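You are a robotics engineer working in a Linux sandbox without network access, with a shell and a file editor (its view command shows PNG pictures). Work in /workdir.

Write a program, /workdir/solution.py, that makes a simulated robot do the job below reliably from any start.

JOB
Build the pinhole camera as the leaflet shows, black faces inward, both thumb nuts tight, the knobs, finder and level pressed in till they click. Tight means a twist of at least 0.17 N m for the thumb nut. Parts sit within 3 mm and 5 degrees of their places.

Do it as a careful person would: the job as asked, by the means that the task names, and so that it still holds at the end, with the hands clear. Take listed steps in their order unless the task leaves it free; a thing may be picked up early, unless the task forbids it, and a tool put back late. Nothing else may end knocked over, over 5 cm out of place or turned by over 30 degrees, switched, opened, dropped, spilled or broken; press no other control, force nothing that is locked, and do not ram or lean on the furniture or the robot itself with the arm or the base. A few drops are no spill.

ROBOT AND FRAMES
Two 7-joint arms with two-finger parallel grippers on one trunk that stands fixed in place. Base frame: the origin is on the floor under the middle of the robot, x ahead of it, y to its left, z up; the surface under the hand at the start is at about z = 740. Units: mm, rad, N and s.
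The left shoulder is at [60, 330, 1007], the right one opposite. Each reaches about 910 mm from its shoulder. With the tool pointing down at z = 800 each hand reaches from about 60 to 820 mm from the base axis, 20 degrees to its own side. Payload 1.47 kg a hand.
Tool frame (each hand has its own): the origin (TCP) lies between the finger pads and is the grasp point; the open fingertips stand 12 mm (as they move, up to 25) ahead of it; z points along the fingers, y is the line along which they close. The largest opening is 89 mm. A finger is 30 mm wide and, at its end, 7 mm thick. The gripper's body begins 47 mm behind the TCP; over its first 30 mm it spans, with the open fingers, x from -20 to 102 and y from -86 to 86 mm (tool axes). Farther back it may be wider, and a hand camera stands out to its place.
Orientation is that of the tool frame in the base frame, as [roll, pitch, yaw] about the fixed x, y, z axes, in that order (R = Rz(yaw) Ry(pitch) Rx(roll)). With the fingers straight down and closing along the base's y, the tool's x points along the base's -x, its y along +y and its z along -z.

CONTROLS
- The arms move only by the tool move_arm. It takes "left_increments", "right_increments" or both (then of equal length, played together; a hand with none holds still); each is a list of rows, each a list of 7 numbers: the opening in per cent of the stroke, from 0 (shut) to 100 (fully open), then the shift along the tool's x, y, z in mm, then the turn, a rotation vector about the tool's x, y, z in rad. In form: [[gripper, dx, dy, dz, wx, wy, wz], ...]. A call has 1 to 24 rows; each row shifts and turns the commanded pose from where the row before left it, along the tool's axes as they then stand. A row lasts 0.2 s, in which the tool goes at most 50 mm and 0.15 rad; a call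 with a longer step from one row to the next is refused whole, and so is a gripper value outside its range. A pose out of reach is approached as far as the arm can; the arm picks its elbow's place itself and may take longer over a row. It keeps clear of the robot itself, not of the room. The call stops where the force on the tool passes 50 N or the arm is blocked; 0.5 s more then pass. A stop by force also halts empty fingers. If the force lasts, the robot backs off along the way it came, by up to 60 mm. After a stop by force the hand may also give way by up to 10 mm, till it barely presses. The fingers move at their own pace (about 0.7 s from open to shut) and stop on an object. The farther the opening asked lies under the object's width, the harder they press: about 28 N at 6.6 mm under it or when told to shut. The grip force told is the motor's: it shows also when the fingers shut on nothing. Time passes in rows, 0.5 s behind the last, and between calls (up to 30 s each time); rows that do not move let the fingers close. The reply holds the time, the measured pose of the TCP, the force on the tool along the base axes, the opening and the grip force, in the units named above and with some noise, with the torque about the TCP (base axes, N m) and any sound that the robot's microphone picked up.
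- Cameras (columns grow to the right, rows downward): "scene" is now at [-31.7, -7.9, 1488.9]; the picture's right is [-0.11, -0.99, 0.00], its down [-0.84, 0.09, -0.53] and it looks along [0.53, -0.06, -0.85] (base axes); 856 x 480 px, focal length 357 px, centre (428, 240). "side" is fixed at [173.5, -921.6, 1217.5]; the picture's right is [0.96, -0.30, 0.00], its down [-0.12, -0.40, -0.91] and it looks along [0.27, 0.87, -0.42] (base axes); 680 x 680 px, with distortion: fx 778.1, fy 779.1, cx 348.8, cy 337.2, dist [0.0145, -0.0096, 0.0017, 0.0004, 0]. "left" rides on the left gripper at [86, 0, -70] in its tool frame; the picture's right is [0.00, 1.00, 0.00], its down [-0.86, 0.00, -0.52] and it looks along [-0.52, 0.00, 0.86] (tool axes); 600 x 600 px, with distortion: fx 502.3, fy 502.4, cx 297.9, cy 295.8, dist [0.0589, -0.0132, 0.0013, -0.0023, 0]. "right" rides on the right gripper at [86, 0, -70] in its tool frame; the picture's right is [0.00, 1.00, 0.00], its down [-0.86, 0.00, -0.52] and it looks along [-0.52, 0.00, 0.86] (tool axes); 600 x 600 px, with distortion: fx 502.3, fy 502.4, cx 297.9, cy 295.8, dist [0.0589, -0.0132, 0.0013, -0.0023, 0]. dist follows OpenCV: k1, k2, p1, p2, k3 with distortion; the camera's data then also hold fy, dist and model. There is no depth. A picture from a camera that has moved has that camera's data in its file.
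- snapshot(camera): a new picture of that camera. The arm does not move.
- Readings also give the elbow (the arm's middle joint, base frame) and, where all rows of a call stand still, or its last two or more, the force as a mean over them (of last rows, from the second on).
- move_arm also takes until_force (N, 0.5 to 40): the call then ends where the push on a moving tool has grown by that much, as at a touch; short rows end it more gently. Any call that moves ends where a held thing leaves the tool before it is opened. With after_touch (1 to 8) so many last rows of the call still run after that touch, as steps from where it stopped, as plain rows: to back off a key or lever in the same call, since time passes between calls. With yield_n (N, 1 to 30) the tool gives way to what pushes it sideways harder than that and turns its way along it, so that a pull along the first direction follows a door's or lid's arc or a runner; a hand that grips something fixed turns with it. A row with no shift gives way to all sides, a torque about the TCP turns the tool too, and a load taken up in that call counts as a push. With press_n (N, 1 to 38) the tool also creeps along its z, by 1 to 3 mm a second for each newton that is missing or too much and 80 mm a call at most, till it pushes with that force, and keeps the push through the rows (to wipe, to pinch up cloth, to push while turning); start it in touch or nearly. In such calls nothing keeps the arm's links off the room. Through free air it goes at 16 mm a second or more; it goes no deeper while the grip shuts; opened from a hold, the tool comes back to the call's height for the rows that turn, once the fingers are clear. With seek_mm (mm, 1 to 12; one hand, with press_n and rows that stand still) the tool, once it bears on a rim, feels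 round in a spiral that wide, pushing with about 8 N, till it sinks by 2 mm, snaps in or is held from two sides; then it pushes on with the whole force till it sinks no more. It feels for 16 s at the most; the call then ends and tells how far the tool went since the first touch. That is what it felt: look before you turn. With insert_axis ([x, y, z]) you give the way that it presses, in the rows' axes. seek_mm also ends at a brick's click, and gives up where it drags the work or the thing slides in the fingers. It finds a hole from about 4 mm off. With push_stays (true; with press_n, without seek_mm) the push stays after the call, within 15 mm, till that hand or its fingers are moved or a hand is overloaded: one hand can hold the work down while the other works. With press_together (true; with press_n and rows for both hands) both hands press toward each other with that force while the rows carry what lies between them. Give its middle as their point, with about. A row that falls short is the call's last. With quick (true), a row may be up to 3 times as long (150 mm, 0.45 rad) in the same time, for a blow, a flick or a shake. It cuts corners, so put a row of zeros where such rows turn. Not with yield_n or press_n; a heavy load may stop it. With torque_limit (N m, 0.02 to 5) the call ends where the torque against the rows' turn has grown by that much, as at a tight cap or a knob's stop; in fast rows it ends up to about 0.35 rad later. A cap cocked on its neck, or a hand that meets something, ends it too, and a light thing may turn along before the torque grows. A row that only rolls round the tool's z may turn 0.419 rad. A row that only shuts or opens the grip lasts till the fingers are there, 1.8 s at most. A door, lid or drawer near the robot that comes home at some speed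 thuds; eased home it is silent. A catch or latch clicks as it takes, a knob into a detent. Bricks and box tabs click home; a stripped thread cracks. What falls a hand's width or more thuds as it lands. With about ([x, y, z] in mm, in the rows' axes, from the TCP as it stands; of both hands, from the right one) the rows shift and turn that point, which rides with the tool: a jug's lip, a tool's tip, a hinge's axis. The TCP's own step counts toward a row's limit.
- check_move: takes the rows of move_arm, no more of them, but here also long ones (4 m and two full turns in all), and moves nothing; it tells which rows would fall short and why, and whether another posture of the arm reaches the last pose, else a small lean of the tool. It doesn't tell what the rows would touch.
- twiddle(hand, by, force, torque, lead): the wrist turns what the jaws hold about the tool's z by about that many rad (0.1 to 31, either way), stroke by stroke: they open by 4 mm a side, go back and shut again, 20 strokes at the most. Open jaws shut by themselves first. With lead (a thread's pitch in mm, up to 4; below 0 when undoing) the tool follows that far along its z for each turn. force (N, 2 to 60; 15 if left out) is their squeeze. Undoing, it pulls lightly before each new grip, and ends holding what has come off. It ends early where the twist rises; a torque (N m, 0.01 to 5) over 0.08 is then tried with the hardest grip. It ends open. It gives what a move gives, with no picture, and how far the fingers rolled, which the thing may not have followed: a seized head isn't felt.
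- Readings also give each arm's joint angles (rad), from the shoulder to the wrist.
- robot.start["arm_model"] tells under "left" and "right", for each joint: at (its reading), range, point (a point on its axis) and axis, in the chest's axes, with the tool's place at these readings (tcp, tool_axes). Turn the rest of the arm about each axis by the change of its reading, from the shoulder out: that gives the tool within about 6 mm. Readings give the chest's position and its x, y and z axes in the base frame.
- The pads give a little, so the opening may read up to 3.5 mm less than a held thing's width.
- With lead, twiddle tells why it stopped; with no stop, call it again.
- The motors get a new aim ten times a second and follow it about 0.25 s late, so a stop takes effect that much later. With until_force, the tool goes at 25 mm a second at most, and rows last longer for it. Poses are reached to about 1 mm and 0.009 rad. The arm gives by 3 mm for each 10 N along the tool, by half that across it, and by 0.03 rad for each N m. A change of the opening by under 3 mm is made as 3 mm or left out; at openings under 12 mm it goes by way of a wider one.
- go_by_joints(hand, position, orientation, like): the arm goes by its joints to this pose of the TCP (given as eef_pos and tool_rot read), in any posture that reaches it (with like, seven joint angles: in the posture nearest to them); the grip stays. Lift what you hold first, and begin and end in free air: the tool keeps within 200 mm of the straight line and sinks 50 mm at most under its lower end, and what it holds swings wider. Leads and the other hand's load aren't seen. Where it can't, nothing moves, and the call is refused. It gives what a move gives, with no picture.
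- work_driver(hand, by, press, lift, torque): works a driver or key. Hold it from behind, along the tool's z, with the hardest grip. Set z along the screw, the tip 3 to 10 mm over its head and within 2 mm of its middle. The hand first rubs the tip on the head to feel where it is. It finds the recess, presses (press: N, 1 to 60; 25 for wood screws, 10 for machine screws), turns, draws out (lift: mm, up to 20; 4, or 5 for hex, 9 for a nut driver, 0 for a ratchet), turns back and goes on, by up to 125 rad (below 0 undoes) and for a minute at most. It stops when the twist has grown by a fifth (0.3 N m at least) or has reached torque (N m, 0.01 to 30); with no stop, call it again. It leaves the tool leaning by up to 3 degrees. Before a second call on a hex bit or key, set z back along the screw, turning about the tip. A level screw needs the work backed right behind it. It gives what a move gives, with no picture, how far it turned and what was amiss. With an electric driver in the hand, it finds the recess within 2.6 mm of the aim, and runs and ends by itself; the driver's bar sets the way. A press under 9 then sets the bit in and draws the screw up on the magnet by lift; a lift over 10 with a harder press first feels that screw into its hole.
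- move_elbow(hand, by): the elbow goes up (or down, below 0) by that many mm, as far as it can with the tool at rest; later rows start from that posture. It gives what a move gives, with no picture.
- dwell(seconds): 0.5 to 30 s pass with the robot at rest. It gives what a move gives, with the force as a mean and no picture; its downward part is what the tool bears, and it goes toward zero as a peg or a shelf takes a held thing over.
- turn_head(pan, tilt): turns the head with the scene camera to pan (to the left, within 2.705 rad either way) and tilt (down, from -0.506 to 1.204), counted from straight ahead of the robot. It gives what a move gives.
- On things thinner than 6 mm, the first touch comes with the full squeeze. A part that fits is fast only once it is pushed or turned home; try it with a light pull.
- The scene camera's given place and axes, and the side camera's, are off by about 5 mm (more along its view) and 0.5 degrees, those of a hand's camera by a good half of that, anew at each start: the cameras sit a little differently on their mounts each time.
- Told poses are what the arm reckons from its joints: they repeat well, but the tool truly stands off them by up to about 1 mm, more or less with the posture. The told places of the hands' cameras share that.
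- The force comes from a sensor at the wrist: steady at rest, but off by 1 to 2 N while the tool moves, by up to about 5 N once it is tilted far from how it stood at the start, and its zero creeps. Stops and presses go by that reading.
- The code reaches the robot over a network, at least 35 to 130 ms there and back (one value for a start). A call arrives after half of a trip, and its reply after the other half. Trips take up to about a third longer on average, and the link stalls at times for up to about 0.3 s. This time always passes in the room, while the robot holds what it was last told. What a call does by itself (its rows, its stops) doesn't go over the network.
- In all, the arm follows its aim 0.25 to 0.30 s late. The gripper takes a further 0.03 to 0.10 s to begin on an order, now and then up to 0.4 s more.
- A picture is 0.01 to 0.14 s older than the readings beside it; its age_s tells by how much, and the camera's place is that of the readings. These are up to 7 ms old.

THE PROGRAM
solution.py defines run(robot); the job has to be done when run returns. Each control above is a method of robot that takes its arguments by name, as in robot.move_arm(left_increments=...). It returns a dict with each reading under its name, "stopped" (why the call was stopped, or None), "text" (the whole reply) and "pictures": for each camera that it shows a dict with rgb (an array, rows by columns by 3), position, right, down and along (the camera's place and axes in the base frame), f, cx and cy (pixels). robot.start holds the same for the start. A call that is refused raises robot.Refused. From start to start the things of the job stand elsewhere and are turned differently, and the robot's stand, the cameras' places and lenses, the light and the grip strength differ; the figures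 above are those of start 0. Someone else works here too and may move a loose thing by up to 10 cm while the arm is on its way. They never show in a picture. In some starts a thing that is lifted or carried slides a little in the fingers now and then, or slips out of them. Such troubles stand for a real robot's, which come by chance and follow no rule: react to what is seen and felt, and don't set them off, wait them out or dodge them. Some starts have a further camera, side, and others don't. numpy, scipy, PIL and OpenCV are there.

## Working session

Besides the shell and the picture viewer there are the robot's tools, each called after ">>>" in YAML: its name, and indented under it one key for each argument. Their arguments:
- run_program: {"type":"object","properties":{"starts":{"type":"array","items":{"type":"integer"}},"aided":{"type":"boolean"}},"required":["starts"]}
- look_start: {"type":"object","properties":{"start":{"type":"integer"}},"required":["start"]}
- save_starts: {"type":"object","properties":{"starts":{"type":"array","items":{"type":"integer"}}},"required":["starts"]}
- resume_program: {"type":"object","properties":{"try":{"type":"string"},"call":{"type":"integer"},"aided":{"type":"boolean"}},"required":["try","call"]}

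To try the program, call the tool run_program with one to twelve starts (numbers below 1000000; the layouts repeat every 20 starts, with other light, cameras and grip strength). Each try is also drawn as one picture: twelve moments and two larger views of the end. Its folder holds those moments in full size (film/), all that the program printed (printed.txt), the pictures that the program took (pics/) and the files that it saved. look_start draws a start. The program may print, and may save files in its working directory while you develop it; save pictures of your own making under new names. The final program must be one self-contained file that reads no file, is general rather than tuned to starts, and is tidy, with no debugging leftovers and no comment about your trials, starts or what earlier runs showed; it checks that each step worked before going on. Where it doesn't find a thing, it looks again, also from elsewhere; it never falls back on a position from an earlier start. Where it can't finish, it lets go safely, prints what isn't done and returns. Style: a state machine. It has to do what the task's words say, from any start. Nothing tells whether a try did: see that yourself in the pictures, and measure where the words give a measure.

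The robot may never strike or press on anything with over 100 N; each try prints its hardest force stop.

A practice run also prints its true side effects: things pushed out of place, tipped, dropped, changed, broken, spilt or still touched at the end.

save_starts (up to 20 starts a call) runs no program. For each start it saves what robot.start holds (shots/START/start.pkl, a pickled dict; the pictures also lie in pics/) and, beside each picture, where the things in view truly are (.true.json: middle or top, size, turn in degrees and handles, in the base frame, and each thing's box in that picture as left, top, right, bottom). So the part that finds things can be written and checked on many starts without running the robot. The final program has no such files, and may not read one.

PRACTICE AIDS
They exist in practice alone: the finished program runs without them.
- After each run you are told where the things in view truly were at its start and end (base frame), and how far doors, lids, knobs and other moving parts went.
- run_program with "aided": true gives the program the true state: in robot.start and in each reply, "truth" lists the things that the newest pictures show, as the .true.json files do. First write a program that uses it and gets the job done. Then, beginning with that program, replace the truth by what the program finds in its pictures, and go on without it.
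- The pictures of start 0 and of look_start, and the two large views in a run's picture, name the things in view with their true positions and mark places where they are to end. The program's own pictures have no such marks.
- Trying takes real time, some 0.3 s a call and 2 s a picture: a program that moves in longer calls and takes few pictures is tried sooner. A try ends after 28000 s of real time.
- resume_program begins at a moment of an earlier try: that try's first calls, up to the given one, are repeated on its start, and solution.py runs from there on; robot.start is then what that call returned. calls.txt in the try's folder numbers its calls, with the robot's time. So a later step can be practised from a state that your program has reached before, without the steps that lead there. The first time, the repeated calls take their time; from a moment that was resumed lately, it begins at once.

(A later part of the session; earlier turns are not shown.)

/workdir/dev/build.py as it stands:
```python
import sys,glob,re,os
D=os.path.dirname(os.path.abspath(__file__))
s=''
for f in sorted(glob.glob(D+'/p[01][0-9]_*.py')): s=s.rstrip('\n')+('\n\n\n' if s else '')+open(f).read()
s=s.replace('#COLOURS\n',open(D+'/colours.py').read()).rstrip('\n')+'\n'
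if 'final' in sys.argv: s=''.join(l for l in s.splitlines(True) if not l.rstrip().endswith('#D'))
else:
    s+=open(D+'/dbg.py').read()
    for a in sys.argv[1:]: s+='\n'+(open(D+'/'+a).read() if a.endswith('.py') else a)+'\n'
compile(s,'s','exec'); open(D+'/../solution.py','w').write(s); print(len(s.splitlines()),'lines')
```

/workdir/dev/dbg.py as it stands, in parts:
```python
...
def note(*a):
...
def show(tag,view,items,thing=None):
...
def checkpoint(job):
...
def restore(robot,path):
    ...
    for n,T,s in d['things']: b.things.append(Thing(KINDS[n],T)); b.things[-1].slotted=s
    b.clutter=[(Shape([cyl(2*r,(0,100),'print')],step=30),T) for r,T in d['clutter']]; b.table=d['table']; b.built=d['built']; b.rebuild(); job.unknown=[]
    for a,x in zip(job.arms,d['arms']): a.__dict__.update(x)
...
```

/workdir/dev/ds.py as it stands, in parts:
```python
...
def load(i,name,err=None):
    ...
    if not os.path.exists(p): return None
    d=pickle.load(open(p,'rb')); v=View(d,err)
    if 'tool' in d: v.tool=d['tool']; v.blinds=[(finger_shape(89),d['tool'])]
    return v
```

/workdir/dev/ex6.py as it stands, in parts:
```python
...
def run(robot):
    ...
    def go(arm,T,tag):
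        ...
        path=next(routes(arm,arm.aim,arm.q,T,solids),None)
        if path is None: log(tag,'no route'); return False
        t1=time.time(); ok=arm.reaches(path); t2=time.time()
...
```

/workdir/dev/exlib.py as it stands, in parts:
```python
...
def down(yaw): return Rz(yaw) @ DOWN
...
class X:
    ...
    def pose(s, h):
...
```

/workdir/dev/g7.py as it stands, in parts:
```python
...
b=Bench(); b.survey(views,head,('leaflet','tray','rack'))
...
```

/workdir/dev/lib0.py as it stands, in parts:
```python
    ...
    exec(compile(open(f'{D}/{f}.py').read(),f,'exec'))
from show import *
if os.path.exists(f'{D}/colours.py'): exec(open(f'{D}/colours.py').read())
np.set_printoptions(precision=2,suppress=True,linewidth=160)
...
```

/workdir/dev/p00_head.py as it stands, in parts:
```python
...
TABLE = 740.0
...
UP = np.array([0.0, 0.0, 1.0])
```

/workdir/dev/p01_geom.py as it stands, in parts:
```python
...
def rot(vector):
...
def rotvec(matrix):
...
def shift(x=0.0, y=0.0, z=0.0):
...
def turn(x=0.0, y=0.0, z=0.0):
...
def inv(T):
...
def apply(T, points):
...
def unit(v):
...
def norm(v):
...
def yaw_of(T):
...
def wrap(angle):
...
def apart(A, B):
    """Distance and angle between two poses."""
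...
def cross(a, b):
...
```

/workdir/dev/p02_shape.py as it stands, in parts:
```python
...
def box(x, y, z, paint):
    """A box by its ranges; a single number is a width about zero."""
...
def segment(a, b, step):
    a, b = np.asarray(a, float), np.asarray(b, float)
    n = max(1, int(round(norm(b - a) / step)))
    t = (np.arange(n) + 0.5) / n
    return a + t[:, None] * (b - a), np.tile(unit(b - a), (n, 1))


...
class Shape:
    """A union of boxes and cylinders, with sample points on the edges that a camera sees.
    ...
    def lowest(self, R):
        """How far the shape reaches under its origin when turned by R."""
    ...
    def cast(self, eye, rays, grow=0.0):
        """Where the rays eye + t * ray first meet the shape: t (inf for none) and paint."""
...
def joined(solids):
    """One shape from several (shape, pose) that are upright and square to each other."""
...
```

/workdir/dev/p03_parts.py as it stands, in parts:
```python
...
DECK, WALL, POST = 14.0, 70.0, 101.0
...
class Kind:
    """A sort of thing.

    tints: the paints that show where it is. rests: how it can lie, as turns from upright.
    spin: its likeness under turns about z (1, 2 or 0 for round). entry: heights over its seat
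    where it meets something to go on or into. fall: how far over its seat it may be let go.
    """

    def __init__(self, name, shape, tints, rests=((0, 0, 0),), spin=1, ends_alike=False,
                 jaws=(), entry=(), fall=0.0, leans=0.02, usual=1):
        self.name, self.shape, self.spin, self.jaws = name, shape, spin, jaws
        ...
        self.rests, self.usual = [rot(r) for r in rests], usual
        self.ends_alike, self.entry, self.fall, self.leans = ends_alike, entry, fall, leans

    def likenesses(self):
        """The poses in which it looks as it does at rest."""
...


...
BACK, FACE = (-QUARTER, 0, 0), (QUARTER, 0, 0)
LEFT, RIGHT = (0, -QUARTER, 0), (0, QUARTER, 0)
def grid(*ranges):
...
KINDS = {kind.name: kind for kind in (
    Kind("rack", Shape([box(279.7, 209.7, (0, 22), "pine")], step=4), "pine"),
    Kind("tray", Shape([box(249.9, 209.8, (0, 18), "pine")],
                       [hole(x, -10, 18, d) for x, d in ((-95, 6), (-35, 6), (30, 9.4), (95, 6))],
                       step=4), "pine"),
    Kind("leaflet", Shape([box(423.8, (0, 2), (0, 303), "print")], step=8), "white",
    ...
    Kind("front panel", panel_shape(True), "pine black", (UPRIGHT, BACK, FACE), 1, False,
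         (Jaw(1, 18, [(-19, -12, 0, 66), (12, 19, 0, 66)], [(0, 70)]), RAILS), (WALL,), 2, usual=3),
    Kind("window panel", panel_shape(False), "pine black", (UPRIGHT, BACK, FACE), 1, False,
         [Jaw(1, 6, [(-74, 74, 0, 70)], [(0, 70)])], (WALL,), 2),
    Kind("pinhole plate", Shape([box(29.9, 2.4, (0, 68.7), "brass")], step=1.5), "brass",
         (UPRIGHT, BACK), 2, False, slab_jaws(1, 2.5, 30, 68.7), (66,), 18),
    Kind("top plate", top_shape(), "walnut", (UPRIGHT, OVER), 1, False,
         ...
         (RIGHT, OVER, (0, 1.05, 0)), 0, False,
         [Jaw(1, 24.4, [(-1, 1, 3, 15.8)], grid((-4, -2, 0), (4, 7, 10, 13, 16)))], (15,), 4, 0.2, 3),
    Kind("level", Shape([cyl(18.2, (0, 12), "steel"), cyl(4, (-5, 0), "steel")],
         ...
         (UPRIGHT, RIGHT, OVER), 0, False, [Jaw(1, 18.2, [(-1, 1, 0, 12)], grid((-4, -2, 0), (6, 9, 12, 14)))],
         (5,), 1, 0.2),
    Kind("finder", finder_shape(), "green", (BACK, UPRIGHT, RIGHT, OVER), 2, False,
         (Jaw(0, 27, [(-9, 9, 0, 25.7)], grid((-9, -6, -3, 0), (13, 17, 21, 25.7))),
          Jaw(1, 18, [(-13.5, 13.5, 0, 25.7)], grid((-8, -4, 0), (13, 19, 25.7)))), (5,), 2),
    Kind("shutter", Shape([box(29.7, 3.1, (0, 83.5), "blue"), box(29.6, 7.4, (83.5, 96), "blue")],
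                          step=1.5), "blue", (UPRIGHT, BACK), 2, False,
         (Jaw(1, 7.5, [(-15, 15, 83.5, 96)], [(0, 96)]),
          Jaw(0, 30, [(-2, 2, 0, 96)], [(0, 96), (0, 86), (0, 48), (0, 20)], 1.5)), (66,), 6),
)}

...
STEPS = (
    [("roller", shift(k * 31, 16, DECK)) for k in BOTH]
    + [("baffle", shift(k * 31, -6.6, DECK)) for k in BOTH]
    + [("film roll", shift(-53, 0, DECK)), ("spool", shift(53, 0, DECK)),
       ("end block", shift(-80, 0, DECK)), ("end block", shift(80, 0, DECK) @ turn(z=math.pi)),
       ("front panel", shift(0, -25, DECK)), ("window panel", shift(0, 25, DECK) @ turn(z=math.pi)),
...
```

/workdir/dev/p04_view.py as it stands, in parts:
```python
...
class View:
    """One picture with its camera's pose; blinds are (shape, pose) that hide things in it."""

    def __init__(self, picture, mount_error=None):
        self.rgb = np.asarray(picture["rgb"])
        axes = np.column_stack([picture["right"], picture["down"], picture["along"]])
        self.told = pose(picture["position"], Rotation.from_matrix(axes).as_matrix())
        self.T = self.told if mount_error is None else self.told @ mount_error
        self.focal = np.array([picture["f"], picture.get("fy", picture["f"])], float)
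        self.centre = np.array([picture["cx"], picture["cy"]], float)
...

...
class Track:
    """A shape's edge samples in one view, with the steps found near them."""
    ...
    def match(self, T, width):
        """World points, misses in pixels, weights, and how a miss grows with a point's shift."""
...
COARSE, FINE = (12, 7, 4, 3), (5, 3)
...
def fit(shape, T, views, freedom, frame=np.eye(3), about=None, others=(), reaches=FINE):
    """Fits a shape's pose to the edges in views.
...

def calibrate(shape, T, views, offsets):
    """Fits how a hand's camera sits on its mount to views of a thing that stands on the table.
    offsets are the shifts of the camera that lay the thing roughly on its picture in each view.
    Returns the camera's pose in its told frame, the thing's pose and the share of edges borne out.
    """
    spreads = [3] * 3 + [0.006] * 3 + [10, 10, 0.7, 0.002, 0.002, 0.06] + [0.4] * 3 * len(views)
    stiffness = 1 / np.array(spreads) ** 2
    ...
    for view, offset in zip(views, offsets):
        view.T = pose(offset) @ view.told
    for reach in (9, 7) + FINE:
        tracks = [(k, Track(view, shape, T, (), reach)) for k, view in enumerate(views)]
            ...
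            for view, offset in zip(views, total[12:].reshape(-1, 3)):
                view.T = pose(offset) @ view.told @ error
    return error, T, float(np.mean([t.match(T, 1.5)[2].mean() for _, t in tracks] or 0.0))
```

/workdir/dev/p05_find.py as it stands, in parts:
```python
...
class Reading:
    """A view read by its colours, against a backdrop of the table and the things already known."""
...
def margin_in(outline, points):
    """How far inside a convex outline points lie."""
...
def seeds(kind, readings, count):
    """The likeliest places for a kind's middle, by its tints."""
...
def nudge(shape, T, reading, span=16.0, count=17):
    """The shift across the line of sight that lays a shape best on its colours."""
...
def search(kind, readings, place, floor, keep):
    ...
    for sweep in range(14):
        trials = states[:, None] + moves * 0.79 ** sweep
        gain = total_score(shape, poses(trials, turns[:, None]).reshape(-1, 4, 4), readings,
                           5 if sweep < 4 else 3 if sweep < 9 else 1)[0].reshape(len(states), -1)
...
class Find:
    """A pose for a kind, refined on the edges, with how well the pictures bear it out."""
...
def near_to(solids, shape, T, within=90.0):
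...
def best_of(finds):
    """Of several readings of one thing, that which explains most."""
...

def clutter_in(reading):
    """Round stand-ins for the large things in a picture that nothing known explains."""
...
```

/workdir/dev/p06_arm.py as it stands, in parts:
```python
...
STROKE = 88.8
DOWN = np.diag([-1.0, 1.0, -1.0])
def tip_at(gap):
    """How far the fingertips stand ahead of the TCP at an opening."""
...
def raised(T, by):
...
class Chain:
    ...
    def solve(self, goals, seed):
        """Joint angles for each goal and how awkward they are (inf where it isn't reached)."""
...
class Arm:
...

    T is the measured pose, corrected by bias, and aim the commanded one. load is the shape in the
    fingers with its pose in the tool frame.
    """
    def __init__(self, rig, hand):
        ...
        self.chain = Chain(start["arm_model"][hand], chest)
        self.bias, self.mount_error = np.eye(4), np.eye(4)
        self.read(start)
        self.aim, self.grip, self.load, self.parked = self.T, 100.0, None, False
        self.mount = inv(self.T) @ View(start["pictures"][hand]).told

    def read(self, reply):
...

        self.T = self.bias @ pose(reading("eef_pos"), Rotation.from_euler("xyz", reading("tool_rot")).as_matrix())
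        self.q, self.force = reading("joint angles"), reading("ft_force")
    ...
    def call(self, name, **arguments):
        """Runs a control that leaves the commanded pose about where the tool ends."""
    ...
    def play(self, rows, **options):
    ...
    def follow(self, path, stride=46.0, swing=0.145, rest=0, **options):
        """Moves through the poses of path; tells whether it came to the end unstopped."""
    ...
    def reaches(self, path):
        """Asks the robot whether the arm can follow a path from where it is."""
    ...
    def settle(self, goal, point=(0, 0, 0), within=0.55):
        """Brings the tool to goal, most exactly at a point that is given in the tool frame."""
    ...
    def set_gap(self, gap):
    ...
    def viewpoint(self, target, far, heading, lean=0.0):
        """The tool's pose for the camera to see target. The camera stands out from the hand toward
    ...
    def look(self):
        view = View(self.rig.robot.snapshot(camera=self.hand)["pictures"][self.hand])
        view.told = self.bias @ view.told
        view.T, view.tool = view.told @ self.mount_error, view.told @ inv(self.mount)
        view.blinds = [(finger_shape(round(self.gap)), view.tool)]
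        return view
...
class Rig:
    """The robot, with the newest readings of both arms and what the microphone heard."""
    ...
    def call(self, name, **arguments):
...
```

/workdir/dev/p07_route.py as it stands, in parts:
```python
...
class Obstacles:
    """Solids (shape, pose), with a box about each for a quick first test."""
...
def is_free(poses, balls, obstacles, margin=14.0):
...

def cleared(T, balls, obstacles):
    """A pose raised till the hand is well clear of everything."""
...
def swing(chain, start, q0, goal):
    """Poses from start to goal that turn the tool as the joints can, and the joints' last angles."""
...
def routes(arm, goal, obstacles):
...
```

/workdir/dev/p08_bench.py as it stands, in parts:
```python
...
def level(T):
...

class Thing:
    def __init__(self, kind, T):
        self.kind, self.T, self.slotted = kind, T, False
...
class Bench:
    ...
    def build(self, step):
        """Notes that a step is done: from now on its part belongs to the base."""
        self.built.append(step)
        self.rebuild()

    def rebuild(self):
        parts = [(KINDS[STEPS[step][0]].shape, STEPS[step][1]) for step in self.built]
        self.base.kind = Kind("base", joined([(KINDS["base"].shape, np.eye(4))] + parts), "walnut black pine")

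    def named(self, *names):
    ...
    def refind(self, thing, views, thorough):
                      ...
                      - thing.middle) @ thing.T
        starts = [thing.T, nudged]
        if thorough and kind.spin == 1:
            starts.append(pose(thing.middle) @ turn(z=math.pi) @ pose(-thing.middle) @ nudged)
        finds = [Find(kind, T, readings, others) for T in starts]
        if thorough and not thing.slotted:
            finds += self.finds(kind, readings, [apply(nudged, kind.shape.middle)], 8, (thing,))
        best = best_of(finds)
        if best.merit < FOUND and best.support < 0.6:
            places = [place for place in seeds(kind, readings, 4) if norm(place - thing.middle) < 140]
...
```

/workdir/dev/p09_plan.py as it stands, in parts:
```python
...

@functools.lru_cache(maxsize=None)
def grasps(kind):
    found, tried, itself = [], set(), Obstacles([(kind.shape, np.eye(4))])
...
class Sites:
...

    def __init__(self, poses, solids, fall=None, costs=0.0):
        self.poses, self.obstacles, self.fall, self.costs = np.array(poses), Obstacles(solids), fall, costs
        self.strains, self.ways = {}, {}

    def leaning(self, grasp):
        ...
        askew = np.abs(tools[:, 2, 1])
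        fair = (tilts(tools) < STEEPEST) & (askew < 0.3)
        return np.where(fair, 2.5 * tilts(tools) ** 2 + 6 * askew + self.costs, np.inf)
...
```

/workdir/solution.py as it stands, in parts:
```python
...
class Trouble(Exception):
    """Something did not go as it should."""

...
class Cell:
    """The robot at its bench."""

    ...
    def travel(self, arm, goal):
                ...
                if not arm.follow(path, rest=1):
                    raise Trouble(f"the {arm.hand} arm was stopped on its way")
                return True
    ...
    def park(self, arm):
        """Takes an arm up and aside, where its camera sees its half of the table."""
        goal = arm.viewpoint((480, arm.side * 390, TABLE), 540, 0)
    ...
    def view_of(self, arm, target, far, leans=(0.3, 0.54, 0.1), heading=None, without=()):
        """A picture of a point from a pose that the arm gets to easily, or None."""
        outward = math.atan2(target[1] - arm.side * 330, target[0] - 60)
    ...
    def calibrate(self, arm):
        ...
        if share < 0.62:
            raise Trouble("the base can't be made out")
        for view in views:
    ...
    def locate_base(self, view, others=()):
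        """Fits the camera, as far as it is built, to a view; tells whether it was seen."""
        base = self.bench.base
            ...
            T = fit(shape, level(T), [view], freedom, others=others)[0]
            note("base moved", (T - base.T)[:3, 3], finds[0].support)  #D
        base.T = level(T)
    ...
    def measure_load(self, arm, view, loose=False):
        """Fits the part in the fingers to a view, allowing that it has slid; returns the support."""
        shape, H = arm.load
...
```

```bash
cd /workdir/dev; export OMP_NUM_THREADS=1; mkdir -p old1; cp p*.py dbg.py old1/
python - <<'E'
import re
def sub(f,a,b,n=1):
    s=open(f).read(); assert s.count(a)>=1,(f,a); open(f,'w').write(s.replace(a,b) if n==0 else s.replace(a,b,n))
# search along own axes
sub('p05_find.py',"""        trials = states[:, None] + moves * 0.79 ** sweep
""","""        axes = poses(states, np.eye(4))[:, :3, :3]
        trials = states[:, None] + 0.79 ** sweep * moves @ axes.transpose(0, 2, 1)
""")
# denser short edges
sub('p02_shape.py',"n = max(1, int(round(norm(b - a) / step)))\n    t =","n = max(3, int(round(norm(b - a) / step)))\n    t =")
# view
sub('p04_view.py','''    def __init__(self, picture, mount_error=None):
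        self.rgb = np.asarray(picture["rgb"])
        axes = np.column_stack([picture["right"], picture["down"], picture["along"]])
        self.told = pose(picture["position"], Rotation.from_matrix(axes).as_matrix())
        self.T = self.told if mount_error is None else self.told @ mount_error
''','''    def __init__(self, picture):
        self.rgb = np.asarray(picture["rgb"])
        axes = np.column_stack([picture["right"], picture["down"], picture["along"]])
        self.T, self.tool = pose(picture["position"], Rotation.from_matrix(axes).as_matrix()), None
''')
sub('p04_view.py',"def calibrate(shape, T, views, offsets):","def calibrate(shape, T, views, mount, offsets):")
sub('p04_view.py',"Returns the camera's pose in its told frame, the thing's pose and the share of edges borne out.","Returns the camera's pose in the tool frame, the thing's pose and the share of edges borne out.")
sub('p04_view.py',"spreads = [3] * 3 + [0.006] * 3 + [10, 10, 0.7,","spreads = [3.5] * 3 + [0.006] * 3 + [10, 10, 0.4,")
sub('p04_view.py',"view.T = pose(offset) @ view.told\n","view.T = pose(offset) @ view.tool @ mount\n")
sub('p04_view.py',"view.T = pose(offset) @ view.told @ error\n    return error, T,","view.T = pose(offset) @ view.tool @ mount @ error\n    return mount @ error, T,")
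# arm
sub('p06_arm.py',"""    T is the measured pose, corrected by bias, and aim the commanded one. load is the shape in the
    fingers with its pose in the tool frame.""","""    T is the measured pose and aim the commanded one. mount is the camera's pose in the tool frame;
    load is the shape in the fingers with its pose in that frame.""")
sub('p06_arm.py',"        self.bias, self.mount_error = np.eye(4), np.eye(4)\n","")
sub('p06_arm.py','View(start["pictures"][hand]).told','View(start["pictures"][hand]).T')
sub('p06_arm.py','self.T = self.bias @ pose(','self.T = pose(')
sub('p06_arm.py',"""        view.told = self.bias @ view.told
        view.T, view.tool = view.told @ self.mount_error, view.told @ inv(self.mount)
""","""        view.T, view.tool = self.T @ self.mount, self.T
""")
E
cat > p10_cell.py <<'E'
# ---------------------------------------------------------------- moving and looking

class Trouble(Exception):
    """Something did not go as it should."""


def blanket(height):
    """A layer over the whole table that stands for things whose places aren't known."""
    return Shape([box(1000, 1600, (0, height), "print")], step=500), shift(500, 0, TABLE)


class Cell:
    """The robot at its bench."""

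    def __init__(self, robot):
        self.robot, self.rig, self.bench = robot, Rig(robot), Bench()
        self.arms, self.unknown = self.rig.arms, blanket(105)

    def obstacles(self):
        return Obstacles(self.bench.solids() + [self.unknown])

    def make_room(self, arm):
        for other in self.arms:
            if other is not arm and not other.parked:
                self.park(other)

    def move(self, arm, goal):
        """Moves an arm to goal, over whatever is in the way; tells whether there was a route."""
        for path in itertools.islice(routes(arm, goal, self.obstacles()), 0, 9, 2):
            if len(path) < 24 and arm.reaches(path):
                if not arm.follow(path, rest=1):
                    raise Trouble(f"the {arm.hand} arm was stopped on its way")
                return True
        note("no route", arm.hand, goal[:3, 3])  #D
        return False

    def travel(self, arm, goal):
        self.make_room(arm)
        return self.move(arm, goal)

    def park(self, arm):
        """Takes an arm up and aside, where its camera sees its half of the table."""
        for heading in (0, 0.8, -0.8):
            if self.move(arm, arm.viewpoint((480, arm.side * 390, TABLE), 540, heading)):
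                break
        arm.parked = True

    def head_view(self):
        return View(self.robot.snapshot(camera="scene")["pictures"]["scene"])

    def view_of(self, arm, target, far, leans=(0.3, 0.54, 0.1), heading=None, without=()):
        """A picture of a point from a pose that the arm gets to easily, or None."""
        outward = math.atan2(target[1] - arm.side * 330, target[0] - 60)
        choices = grid((far, far + 60, far + 140), np.arange(-5, 7) * math.pi / 6, leans)
        tools = np.array([arm.viewpoint(target, *choice) for choice in choices])
        Q, costs = arm.chain.solve(tools, arm.q)
        for k, (distance, bearing, lean) in enumerate(choices):
            costs[k] += (distance - far) / 30 + 0.4 * leans.index(lean) + (
                0.3 * abs(Q[k, 6] - arm.q[6]) if heading is None else 2 * abs(wrap(bearing - outward - heading)))
        obstacles, balls, tries = self.obstacles(), arm.balls(), 0
        for k in np.argsort(costs)[:np.isfinite(costs).sum()]:
            eye = (tools[k] @ arm.mount)[:3, 3]
            hidden = any(shape.cast(apply(inv(T), eye), (target - eye)[None] @ T[:3, :3], 4.0)[0][0] < 0.9
                         for shape, T in self.bench.solids(*without))
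            if not hidden and is_free([tools[k]], balls, obstacles, 5.0):
                if self.travel(arm, tools[k]):
                    return arm.look()
                tries += 1
                if tries == 4:
                    break
        return None

    def calibrate(self, arm):
        """Measures how an arm's camera sits, from views of the base, and finds the base exactly."""
        base = self.bench.base
        target = base.T[:3, 3] + 35 * UP
        arm.grip = 0.0  #D
        views = [self.view_of(arm, target, far, (lean,), heading, (base,)) for heading, lean, far in
                 ((0, 0.1, 260), (1.9, 0.54, 240), (0, 0.7, 240), (-1.9, 0.54, 240))]
        views = [view for view in views if view]
        readings, results = [Reading(view) for view in views], []
        for T in (base.T, base.T @ turn(z=math.pi)) if len(views) > 1 else ():
            for _ in range(2):
                for view in views:
                    view.T = view.tool @ arm.mount
                offsets = [-nudge(base.kind.shape, level(T), reading) for reading in readings]
                mount, T, share = calibrate(base.kind.shape, level(T), views, arm.mount, offsets)
            results.append((share, mount, T))
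        share, mount, T = max(results, key=lambda result: result[0], default=(0, None, None))
        note("calibrate", arm.hand, len(views), [r[0] for r in results])  #D
        if share < 0.62:
            raise Trouble("the base can't be made out")
        for view in views: view.T, view.blinds = mount, []  #D
        tips = Shape([box(30, 14, (tip_at(0) - 14, tip_at(0)), "black")], step=1)  #D
        note("fingers", arm.gap, fit(tips, np.eye(4), views, (1, 2, 1, 0, 0, 0), reaches=COARSE)[0][:3, 3], mount[:3, 3], T[:3, 3])  #D
        arm.grip = 100.0  #D
        arm.mount, base.T = mount, level(T)

    def locate_base(self, view, others=()):
        """Fits the camera, as far as it is built, to a view; tells whether it was seen."""
        base = self.bench.base
        shape, others = base.kind.shape, list(others) + self.bench.solids(base)
        freedom = (3, 3, 0.02, 0.0002, 0.0002, 0.03)
        T, share, _ = fit(shape, base.T, [view], freedom, others=near_to(others, shape, base.T), reaches=COARSE[1:])
        note("base", (T - base.T)[:3, 3], wrap(yaw_of(T) - yaw_of(base.T)) * 57.3, share)  #D
        if share < 0.5:
            reading = Reading(view, self.bench.table, others)
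            finds = self.bench.finds(base.kind, [reading], seeds(base.kind, [reading], 3) + [base.middle], 3, (base,))
            if not finds or finds[0].support < max(share, 0.5):
                return False
            T = min((finds[0].T, finds[0].T @ turn(z=math.pi)), key=lambda T: apart(T, base.T)[1])
            T = fit(shape, level(T), [view], freedom, others=others)[0]
            note("base moved", (T - base.T)[:3, 3], finds[0].support)  #D
        base.T = level(T)
        return True

    def locate_host(self, view, names, others):
        """The base's frame as the built parts named have it, which may sit a little off."""
        bench = self.bench
        if not names:
            return bench.base.T
        host = assembled(tuple(step for step in bench.built if STEPS[step][0] in names), False)
        rest = assembled(tuple(step for step in bench.built if STEPS[step][0] not in names))
        T, share, _ = fit(host, bench.base.T, [view], (0.4, 0.4, 0.02, 0.0002, 0.0002, 0.004), bench.base.T[:3, :3],
                          others=[(rest, bench.base.T), *others])
        note("host", (inv(bench.base.T) @ T)[:3, 3], wrap(yaw_of(T) - yaw_of(bench.base.T)) * 57.3, share)  #D
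        return level(T)

    def measure_load(self, arm, view, loose=False):
        """Fits the part in the fingers to a view, allowing that it has slid; returns the support."""
        shape, H = arm.load
        axes, about, others = view.tool[:3, :3], apply(view.tool, (0, 0, 12)), [self.bench.base.solid]
        T, share, count = fit(shape, view.tool @ H, [view], (0.6, 0.1, 0.05, 0.002, 0.003, 0.002), axes, about, others)
        D = inv(view.tool) @ T @ inv(H)  #D
        note("load", D[:3, 3], rotvec(D) * 57.3, share, count)  #D
        if loose:
            slid, better, _ = max(
                (fit(shape, raised(view.tool @ H, -drop), [view], (2, 0.1, 2, 0.002, 0.04, 0.002), axes, about, others,
                     COARSE[1:]) for drop in (0, 3, 7)), key=lambda result: result[1])
            D = inv(view.tool) @ slid @ inv(H)  #D
            note("loose", D[:3, 3], rotvec(D) * 57.3, better)  #D
            if better > share + 0.07:
                T, share = slid, better
        arm.load = shape, inv(view.tool) @ T
        return share
E
python - <<'E'
def sub(f,a,b,n=1):
    s=open(f).read(); assert s.count(a)>=1,(f,a); open(f,'w').write(s.replace(a,b) if n==0 else s.replace(a,b,n))
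sub('p08_bench.py','''class Thing:
''','''@functools.lru_cache(maxsize=8)
def assembled(steps, with_base=True):
    """The parts of some steps on their seats, as one shape in the base's frame."""
    parts = [(KINDS[STEPS[step][0]].shape, STEPS[step][1]) for step in steps]
    return joined([(KINDS["base"].shape, np.eye(4))] * with_base + parts)


def spun_like(kind, T, model):
    """A round part's pose T, spun about its axis to be most like another."""
    if kind.spin:
        return T
    x = T[:3, :3].T @ model[:3, 0]
    return T @ turn(z=math.atan2(x[1], x[0]))


class Thing:
''')
sub('p08_bench.py','''        self.built.append(step)
        self.rebuild()

    def rebuild(self):
        parts = [(KINDS[STEPS[step][0]].shape, STEPS[step][1]) for step in self.built]
        self.base.kind = Kind("base", joined([(KINDS["base"].shape, np.eye(4))] + parts), "walnut black pine")
''','''        self.built.append(step)
        self.base.kind = Kind("base", assembled(tuple(self.built)), "walnut black pine")
''')
sub('p08_bench.py','''        starts = [thing.T, nudged]
        if thorough and kind.spin == 1:
            starts.append(pose(thing.middle) @ turn(z=math.pi) @ pose(-thing.middle) @ nudged)
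        finds = [Find(kind, T, readings, others) for T in starts]
        if thorough and not thing.slotted:
            finds += self.finds(kind, readings, [apply(nudged, kind.shape.middle)], 8, (thing,))
        best = best_of(finds)
''','''        finds = [Find(kind, T, readings, others, odd=T is nudged) for T in (thing.T, nudged)]
        if thorough and not thing.slotted:
            finds += self.finds(kind, readings, [apply(nudged, kind.shape.middle)], 8, (thing,))
        best = best_of(finds)
        if thorough and kind.spin == 1:
            about = pose(best.middle) @ turn(z=math.pi) @ pose(-best.middle)
            best = told_apart(best, Find(kind, about @ best.T, readings, others), views[-1], others)
''')
sub('p05_find.py','''def clutter_in(''','''def told_apart(first, second, view, others):
    """Of two finds that look much alike, that whose own edges, which the other lacks, are seen."""
    if abs(first.merit - second.merit) > 0.15:
        return best_of([first, second])
    tracks = [Track(view, find.kind.shape, find.T, others, 3) for find in (first, second)]
    if not all(len(track.P) for track in tracks):
        return first
    shares = []
    for find, track, other in zip((first, second), tracks, tracks[::-1]):
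        own = np.linalg.norm(track.pixels[:, None] - other.pixels, axis=2).min(1) > 5
        shares.append((track.match(find.T, 1.5)[2][own] - 0.3).sum())
    note("told apart", shares)  #D
    return second if shares[1] > shares[0] else first


def clutter_in(''')
# parts
sub('p03_parts.py','''    tints: the paints that show where it is. rests: how it can lie, as turns from upright.
    spin: its likeness under turns about z (1, 2 or 0 for round). entry: heights over its seat
    where it meets something to go on or into. fall: how far over its seat it may be let go.
    """

    def __init__(self, name, shape, tints, rests=((0, 0, 0),), spin=1, ends_alike=False,
                 jaws=(), entry=(), fall=0.0, leans=0.02, usual=1):''','''    tints: the paints that show where it is. rests: how it can lie, as turns from upright; the
    first few (usual) are the likely ones, and stands are those in which it may be put down.
    spin: its likeness under turns about z (1, 2 or 0 for round). entry: heights over its seat
    where it meets something to go on or into; hosts names such parts. fall: how far over its
    seat it may be let go.
    """

    def __init__(self, name, shape, tints, rests=((0, 0, 0),), spin=1, ends_alike=False,
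                 jaws=(), entry=(), fall=0.0, leans=0.02, usual=1, stands=((0, 0, 0),), hosts=()):''')
sub('p03_parts.py','''        self.ends_alike, self.entry,''','''        self.stands, self.hosts = [rot(r) for r in stands], hosts
        self.ends_alike, self.entry,''')
sub('p03_parts.py','RAILS), (WALL,), 2, usual=3)','RAILS), (WALL,), 2, usual=3,\n         hosts=("end block",))')
sub('p03_parts.py','[(0, 70)])], (WALL,), 2),','[(0, 70)])], (WALL,), 2, hosts=("end block",)),')
sub('p03_parts.py','(66,), 18),','(66,), 18, stands=(BACK,),\n         hosts=("front panel",)),')
sub('p03_parts.py','(15,), 4, 0.2, 3),','(15,), 4, 0.2, 3,\n         stands=(RIGHT,), hosts=("top plate",)),')
sub('p03_parts.py','(5,), 1, 0.2),','(5,), 1, 0.2, stands=(RIGHT,), hosts=("top plate",)),')
sub('p03_parts.py','(5,), 2),\n    Kind("shutter"','(5,), 2,\n         stands=(BACK,), hosts=("top plate",)),\n    Kind("shutter"')
sub('p03_parts.py','(66,), 6),\n)}','(66,), 6,\n         stands=(BACK,), hosts=("front panel",)),\n)}')
# plan
sub('p09_plan.py','''    def __init__(self, poses, solids, fall=None, costs=0.0):
        self.poses, self.obstacles, self.fall, self.costs = np.array(poses), Obstacles(solids), fall, costs
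        self.strains, self.ways = {}, {}
''','''    def __init__(self, poses, solids, fall=None, costs=0.0, steepest=STEEPEST):
        self.poses, self.obstacles, self.fall, self.costs = np.array(poses), Obstacles(solids), fall, costs
        self.steepest, self.strains, self.ways = steepest, {}, {}
''')
sub('p09_plan.py',"(tilts(tools) < STEEPEST)","(tilts(tools) < self.steepest)")
open('p09_plan.py','a').write('''

def stages(thing, bench):
    """Free places on the table where a part may be put down to be taken anew."""
    kind, solids = thing.kind, bench.solids(thing)
    places = np.array([(x, y, TABLE + 10) for x, y in grid(range(280, 700, 20), range(-460, 461, 20))])
    room = np.min([shape.distance(apply(inv(T), places)) for shape, T in solids]
                  + [margin_in(bench.table, places[:, :2])], 0) - kind.shape.radius
    worth = np.minimum(room, 50) - 0.08 * np.linalg.norm((places[:, :2] - (470, 0)) * (1.5, 0.6), axis=1)
    spots = []
    for k in np.argsort(-worth):
        if len(spots) < 3 and all(norm(places[k] - places[j]) > 90 for j in spots):
            spots.append(k)
    obstacles, poses, costs = Obstacles(solids), [], []
    for k, rest, yaw in itertools.product(spots, kind.stands, np.arange(12) * math.pi / 6):
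        spins = (0, math.pi) if kind.spin != 1 and abs(rest[2, 2]) < 0.5 else (0,)
        for R in (rot(yaw * UP) @ rest @ rot(spin * UP) for spin in spins):
            T = pose((*(places[k] - R @ kind.shape.middle)[:2], TABLE + kind.shape.lowest(R)), R)
            points = apply(T, kind.shape.points[::3])
            if obstacles.room(points, np.zeros(len(points))) > 12:
                poses.append(T)
                costs.append(0.03 * (worth.max() - worth[k]))
    return Sites(np.reshape(poses, (-1, 4, 4)), solids, 1.0, np.array(costs))
''')
sub('dbg.py',"b.built=d['built']; b.rebuild(); job.unknown=[]","[b.build(s) for s in d['built']]; job.unknown=blanket(75)")
E
cat > p11_job.py <<'E'
# ---------------------------------------------------------------- the job as a state machine

CLICKS = ("knob", "level", "finder")
EASY, TRIES = 6.5, 14


def next_aim(tried):
    """The likeliest offset of a hole that was missed at the offsets tried (tool's x, y)."""
    cells = np.array(grid(np.arange(-4, 4.1, 0.25), np.arange(-3, 3.1, 0.25)))
    belief = (1 + ((cells / (1.0, 0.6)) ** 2).sum(1)) ** -2
    for miss in tried:
        belief *= 1 - 0.92 * np.exp(-(((cells - miss) / 0.6) ** 2).sum(1) ** 2)
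    near = np.linalg.norm(cells[:, None] - cells, axis=2) < 0.55
    return cells[(near @ belief).argmax()]


class Job(Cell):
    """Each state is a method that does its work and returns the next state."""

    def __init__(self, robot):
        super().__init__(robot)
        self.overview, self.head = [], None
        self.step = self.thing = self.plan = self.seat = self.target = None
        self.staging, self.tried = False, []
        self.troubles = self.stagings = 0

    @property
    def arm(self):
        return self.plan.arm

    @property
    def kind(self):
        return KINDS[STEPS[self.step][0]]

    def run(self, state):
        while state:
            note("==", state.__name__)  #D
            try:
                state = state()
            except Trouble as trouble:
                print("Trouble:", trouble)
                note("TROUBLE", trouble)  #D
                state = None

    def survey(self):
        """Pictures of the whole table, and a first look for the base."""
        order = sorted(self.arms, key=lambda arm: -arm.side * arm.T[1, 3])
        self.overview = []
        for arm in order:
            self.park(arm)
            self.overview.append((arm, arm.look()))
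        for arm in order:
            if self.travel(arm, arm.viewpoint((490, arm.side * 120, TABLE), 540, -arm.side * 0.2)):
                self.overview.append((arm, arm.look()))
            self.park(arm)
        self.head = self.head_view()
        self.bench.survey([view for _, view in self.overview], self.head, ("leaflet", "tray", "rack", "base"))
        if self.bench.missing("base"):
            raise Trouble("the base isn't found")
        return self.set_up

    def set_up(self):
        """Calibrates both hands on the base and reads the table with them."""
        for arm in self.arms:
            self.calibrate(arm)
        for arm, view in self.overview:
            view.T = view.tool @ arm.mount
        self.bench.things = [self.bench.base]
        self.bench.survey([view for _, view in self.overview], self.head, ("leaflet", "tray", "rack") + LOOSE)
        self.unknown = blanket(75)
        note([(t.kind.name, t.middle) for t in self.bench.things if not t.slotted])  #D
        return self.choose

    def choose(self):
        """Takes up the leaflet's next step, with the nearest part for it."""
        todo = [step for step in range(len(STEPS)) if step not in self.bench.built]
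        if not todo:
            return self.finish
        if todo[0] != self.step:
            self.step, self.troubles, self.stagings = todo[0], 0, 0
            checkpoint(self)  #D
        seat = (self.bench.base.T @ STEPS[self.step][1])[:3, 3]
        things = self.bench.named(self.kind.name)
        if not things:
            return self.search
        self.thing = min(things, key=lambda thing: norm(thing.middle - seat))
        return self.make_plan if self.thing.slotted and self.kind.spin != 1 else self.inspect

    def search(self):
        """Looks over the table, patch by patch, for a part whose place isn't known."""
        for x, y in grid((400, 620), (0, 300, -300)):
            arm = min(self.arms, key=lambda arm: 150 * arm.parked - arm.side * y)
            view = self.view_of(arm, np.array([x, y, TABLE]), 380, (0.1, 0.3), 0)
            if view:
                self.bench.seek(self.kind.name, [self.bench.read(view)])
                if self.bench.named(self.kind.name):
                    return self.choose
        raise Trouble(f"no {self.kind.name} is found")

    def inspect(self):
        """A close look at the part, to tell how it lies."""
        thing = self.thing
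        for arm in sorted(self.arms, key=lambda arm: 150 * arm.parked - arm.side * thing.middle[1]):
            view = self.view_of(arm, thing.middle, 190 + thing.kind.shape.radius, without=(thing,))
            if view:
                find = self.bench.refind(thing, [view], True)
                show("inspect", view, find, thing)  #D
                if find:
                    thing.T = find.T
                    return self.make_plan
        self.bench.things.remove(thing)
        return self.choose

    def make_plan(self):
        """Chooses hand and grasp: straight to the seat, or else by way of the table."""
        kind, bench = self.kind, self.bench
        solids, seat = bench.solids(self.thing), bench.base.T @ STEPS[self.step][1]
        picks = Sites(alike(kind, self.thing.T), solids)
        seats = Sites([seat @ likeness for likeness in kind.likenesses()], solids, kind.fall,
                      steepest=0.04 if kind.name == "thumb nut" else STEEPEST)
        costs = {arm: 0.4 * arm.parked for arm in self.arms}
        direct = next(filter(self.within_reach, itertools.islice(plans(kind, picks, seats, costs), 12)), None)
        plan, limit = direct, direct.cost - 2.5 if direct else np.inf
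        if self.stagings < 3 and (direct is None or direct.cost > EASY):
            sites, onward = stages(self.thing, bench), {}
            for first in itertools.islice(plans(kind, picks, sites, costs), 30):
                key = first.place.part.tobytes()
                if key not in onward and len(onward) < 5:
                    onward[key] = next(plans(kind, Sites(alike(kind, first.place.part), solids), seats, costs), None)
                if onward.get(key) and onward[key].cost < limit and self.within_reach(first):
                    plan = first
                    break
        if plan is None:
            raise Trouble(f"no way to take the {kind.name}")
        self.plan, self.staging, self.target = plan, plan is not direct, plan.place.part
        self.seat = inv(bench.base.T) @ plan.place.part
        note("plan", kind.name, "STAGE" * self.staging, plan.arm.hand, plan.cost, "tip", apply(plan.grasp.G, (0, 0, tip_at(plan.grasp.width))), "tilts", tilts(plan.pick.tool) * 57.3, tilts(plan.place.tool) * 57.3, "gap", plan.pick.gap, "early", plan.place.early)  #D
        return self.approach

    def within_reach(self, plan):
        """Asks the robot whether the arm can go through a plan."""
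        arm, path = plan.arm, []
        here, q = arm.aim, arm.q
        for site in (plan.pick, plan.place):
            above = raised(site.tool, 90)
            leg, q = swing(arm.chain, here, q, above)
            if not leg:
                return False
            path, here = path + leg[2:-1:2] + [above, site.tool, above], above
        self.make_room(arm)
        return len(path) < 24 and arm.reaches(path[:-1])

    def approach(self):
        """Goes to the part with the fingers just wide enough, and looks at it once more."""
        arm, pick, thing = self.arm, self.plan.pick, self.thing
        arm.grip = 100 * pick.gap / STROKE
        if not self.travel(arm, pick.tool @ shift(z=-BACK_OFF)):
            raise Trouble("no way to the part")
        view = arm.look()
        find = self.bench.refind(thing, [view], False)
        show("approach", view, find, thing)  #D
        if not find:
            raise Trouble("the part is gone")
        found = spun_like(self.kind, find.T, thing.T)
        change, thing.T = found @ inv(thing.T), found
        far, angle = apart(change @ pick.part, pick.part)
        if far > 6 or angle > 0.15:
            return self.make_plan
        pick.part, pick.tool = change @ pick.part, change @ pick.tool
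        return self.grip

    def grip(self):
        arm, pick, grasp = self.arm, self.plan.pick, self.plan.grasp
        arm.follow(backed(pick.tool, BACK_OFF - 5))
        if not arm.follow([pick.tool], until_force=8):
            raise Trouble("the fingers met something")
        arm.settle(pick.tool, (0, 0, 15))
        arm.set_gap(0)
        note("gap", arm.gap, grasp.width, arm.force)  #D
        if not -4.5 < arm.gap - grasp.width < 1.5:
            raise Trouble("the grip missed")
        miss = inv(arm.T) @ pick.tool
        arm.load = self.kind.shape, pose(miss[:3, 3] * (1, 0, 1), rot(rotvec(miss) * (0, 1, 0))) @ inv(grasp.G)
        self.bench.things.remove(self.thing)
        arm.follow([cleared(arm.aim, arm.balls(), self.obstacles())], stride=16)
        return self.carry

    def over_target(self, height):
        """The tool's pose that holds the part so high over where it is to go."""
        return raised(self.target @ inv(self.arm.load[1]), height)

    def foot(self):
        """The middle of the held part's lower end in the tool frame."""
        shape = self.kind.shape
        return apply(inv(self.over_target(0)), self.target[:3, 3] - shape.lowest(self.target[:3, :3]) * UP)

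    def height(self):
        return self.arm.T[2, 3] - self.over_target(0)[2, 3]

    def offset(self):
        """How far the part's foot is from over its place, across and along the jaws."""
        return self.sideways() @ (apply(self.arm.T, self.foot()) - apply(self.over_target(0), self.foot()))

    def sideways(self):
        across = unit(self.arm.T[:3, 1] * (1, 1, 0))
        return np.array([cross(across, UP), across])

    def sight(self, loose=False):
        """Measures the part in the fingers and the camera under it in one picture."""
        arm = self.arm
        view = arm.look()
        self.measure_load(arm, view, loose)
        held = [(arm.load[0], view.tool @ arm.load[1])]
        if not self.staging:
            self.locate_base(view, held)
            self.target = self.locate_host(view, self.kind.hosts, held) @ self.seat
        show("sight", view, held + [self.bench.base.solid])  #D

    def carry(self):
        if not self.travel(self.arm, cleared(self.over_target(0), self.arm.balls(), self.obstacles())):
            raise Trouble("no way to the camera")
        self.sight(True)
        return self.set_down if self.staging else self.align

    def set_down(self):
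        """Stands the part on the table, to be taken again in another way."""
        arm = self.arm
        arm.follow([self.over_target(self.height()), self.over_target(14)], stride=20)
        arm.settle(self.over_target(14), within=3)
        self.lower(-5, 3)
        self.thing, self.stagings = Thing(self.kind, self.target), self.stagings + 1
        self.let_go()
        self.bench.things.append(self.thing)
        return self.inspect

    def align(self):
        arm, hover = self.arm, self.kind.entry[0] + 4
        arm.follow([self.over_target(self.height()), self.over_target(min(self.height(), hover + 10))], stride=20)
        arm.follow([self.over_target(hover)], rest=1, until_force=5)
        for _ in range(3):
            self.sight()
            goal = self.over_target(hover)
            far = apart(goal, arm.T)[0]
            arm.settle(goal, self.foot())
            if far < 2.5:
                break
        self.tried = []
        note("aligned", self.offset(), rotvec(inv(self.target) @ arm.T @ arm.load[1]) * 57.3)  #D
        return self.insert

    def lower(self, end, force=6):
        """Lowers the part to a height over its place, slowly where it meets something."""
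        arm, path = self.arm, []
        start = height = self.height()
        while height > end:
            slow = any(-2 < height - mark < 5 for mark in (*self.kind.entry, 0))
            height = max(height - (1.4 if slow else 4), end)
            path.append(raised(arm.aim, height - start))
        if path:
            arm.follow(path, until_force=force)
        note("lowered", self.height(), self.offset(), arm.force)  #D
        return self.height()

    def insert(self):
        early = self.plan.place.early
        height = self.lower(early or -2)
        if self.kind.name == "thumb nut":
            return self.tighten
        if self.kind.name in CLICKS:
            return self.unjam if height > self.kind.entry[0] - 1.2 else self.release
        return self.unjam if height > max(early + 1.5, 4) else self.release

    def unjam(self):
        """Lifts a part that has met a rim and tries again, with a new look or a little aside."""
        arm, height = self.arm, self.height()
        if len(self.tried) == TRIES:
            raise Trouble(f"the {self.kind.name} sticks {height:.1f} mm over its seat")
        mark = min(self.kind.entry, key=lambda mark: abs(mark - height))
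        if 1 < abs(mark - height) < 5:
            arm.load, height = (arm.load[0], inv(arm.T) @ raised(arm.T @ arm.load[1], mark - height)), mark
        touched = arm.T
        arm.follow([raised(arm.aim, 3)], rest=1)
        if len(self.tried) % 4 == 0:
            self.sight()
        self.tried.append(self.offset() + self.sideways() @ (apply(touched, self.foot()) - apply(arm.T, self.foot())))
        aside = next_aim(self.tried)
        arm.settle(pose(aside @ self.sideways()) @ self.over_target(height + 3), self.foot())
        note("retry", len(self.tried), "missed", self.tried[-1], "aim", aside)  #D
        return self.insert

    def tighten(self):
        arm = self.arm
        for _ in range(4):
            reply = arm.call("twiddle", hand=arm.hand, by=20.0, force=20, torque=0.22, lead=1.0)
            note("twiddled", arm.T[2, 3] - self.over_target(0)[2, 3], arm.gap)  #D
            self.locate_base(arm.look(), [])
            if reply["stopped"]:
                break
        return self.release

    def let_go(self):
        arm = self.arm
        arm.load = None
        arm.set_gap(self.plan.place.gap)
        arm.follow(backed(arm.aim, 30), stride=10)
        arm.grip = max(arm.grip, 60)
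        arm.follow([raised(arm.aim, 25)], rest=1)

    def release(self):
        self.let_go()
        return self.press if self.kind.name in CLICKS else self.verify

    def press(self):
        """Presses the part home with the shut fingertips."""
        arm, shape = self.arm, self.kind.shape
        place = self.target[:3, 3] + (shape.hi[2] + tip_at(0)) * UP
        tools = [pose(place, self.bench.base.T[:3, :3] @ rot(k * math.pi / 4 * UP) @ DOWN) for k in range(8)]
        Q, costs = arm.chain.solve(tools, arm.q)
        obstacles = Obstacles(self.bench.solids())
        costs += 0.3 * np.abs(Q[:, 6] - arm.q[6]) - [room_for([tool], 0, obstacles, 3.0) for tool in tools]
        tool, arm.grip = tools[costs.argmin()], 0.0
        self.bench.things.append(Thing(self.kind, raised(self.target, self.kind.entry[0])))
        moved = self.travel(arm, raised(tool, 22))
        self.bench.things.pop()
        if not moved:
            raise Trouble(f"no way to press the {self.kind.name}")
        arm.follow([raised(tool, lift) for lift in (16, 12, 9, 6, 4, 2, 0, -1)], until_force=5)
        note("touch", arm.T[2, 3] - tool[2, 3])  #D
        arm.play([[0.0] * 7] * 8, press_n=30)
        note("pressed", arm.T[2, 3] - tool[2, 3], arm.force)  #D
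        arm.follow([raised(tool, 25)], stride=10)
        arm.grip = 60
        arm.follow([raised(tool, 55)], rest=1)
        return self.verify

    def verify(self):
        view, shape = self.arm.look(), self.kind.shape
        self.locate_base(view, [(shape, self.target)])
        seat = self.bench.base.T @ self.seat
        T, share, count = fit(shape, seat, [view], (0.7, 0.7, 3, 0.02, 0.02, 0.02), about=seat[:3, 3],
                              others=[self.bench.base.solid], reaches=COARSE[1:])
        note("verify", (inv(seat) @ T)[:3, 3], rotvec(inv(seat) @ T) * 57.3, share, count)  #D
        show("verify", view, [(shape, T), self.bench.base.solid])  #D
        self.bench.build(self.step)
        return self.choose

    def finish(self):
        for arm in self.arms:
            self.park(arm)


def run(robot):
    job = Job(robot)
    job.run(job.survey)
E
python - <<'E'
s=open('ds.py').read()
s=s.replace("v=View(d,err)\n","v=View(d); v.told=v.T\n    if err is not None: v.T=v.T@err\n"); open('ds.py','w').write(s)
s=open('lib0.py').read()
s=s.replace("from show import *","from show import *\ndef note(*a): pass"); open('lib0.py','w').write(s)
E
python build.py; python g7.py 016_start5 | tail -3
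```

```text
2199 lines
1 14 [424.39 105.71 740.  ] 1.39 [28494 27748 26232 28187 27918 27225 27575]
1 14 [424.39 105.71 740.  ] 1.39 [28494 28088 26572 28481 28376 27843 27862]
1 14 [424.19 104.6  740.  ] 1.39 [28494 28101 26669 28480 28693 28360 28038]
```

```bash
cd /workdir/dev; export OMP_NUM_THREADS=1; cat > ed.py <<'E'
def sub(f,a,b,n=1):
    s=open(f).read(); assert s.count(a)>=1,(f,a); open(f,'w').write(s.replace(a,b) if n==0 else s.replace(a,b,n))
E
python - <<'E'
from ed import sub
sub('p10_cell.py','''        self.arms, self.unknown = self.rig.arms, blanket(105)

    def obstacles(self):
        return Obstacles(self.bench.solids() + [self.unknown])
''','''        self.arms, self.surveyed = self.rig.arms, False

    def obstacles(self, height=75):
        return Obstacles(self.bench.solids() + [blanket(height if self.surveyed else 105)])
''')
sub('p10_cell.py',"self.obstacles(), arm.balls(), 0","self.obstacles(40), arm.balls(), 0")
sub('p10_cell.py',"balls, obstacles, 5.0):","balls, obstacles):")
sub('p10_cell.py',"def blanket(height):","@functools.lru_cache(maxsize=None)\ndef blanket(height):")
sub('p11_job.py',"self.unknown = blanket(75)","self.surveyed = True")
sub('dbg.py',"job.unknown=blanket(75)","job.surveyed=True")
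E
python build.py
```

```text
2200 lines
```

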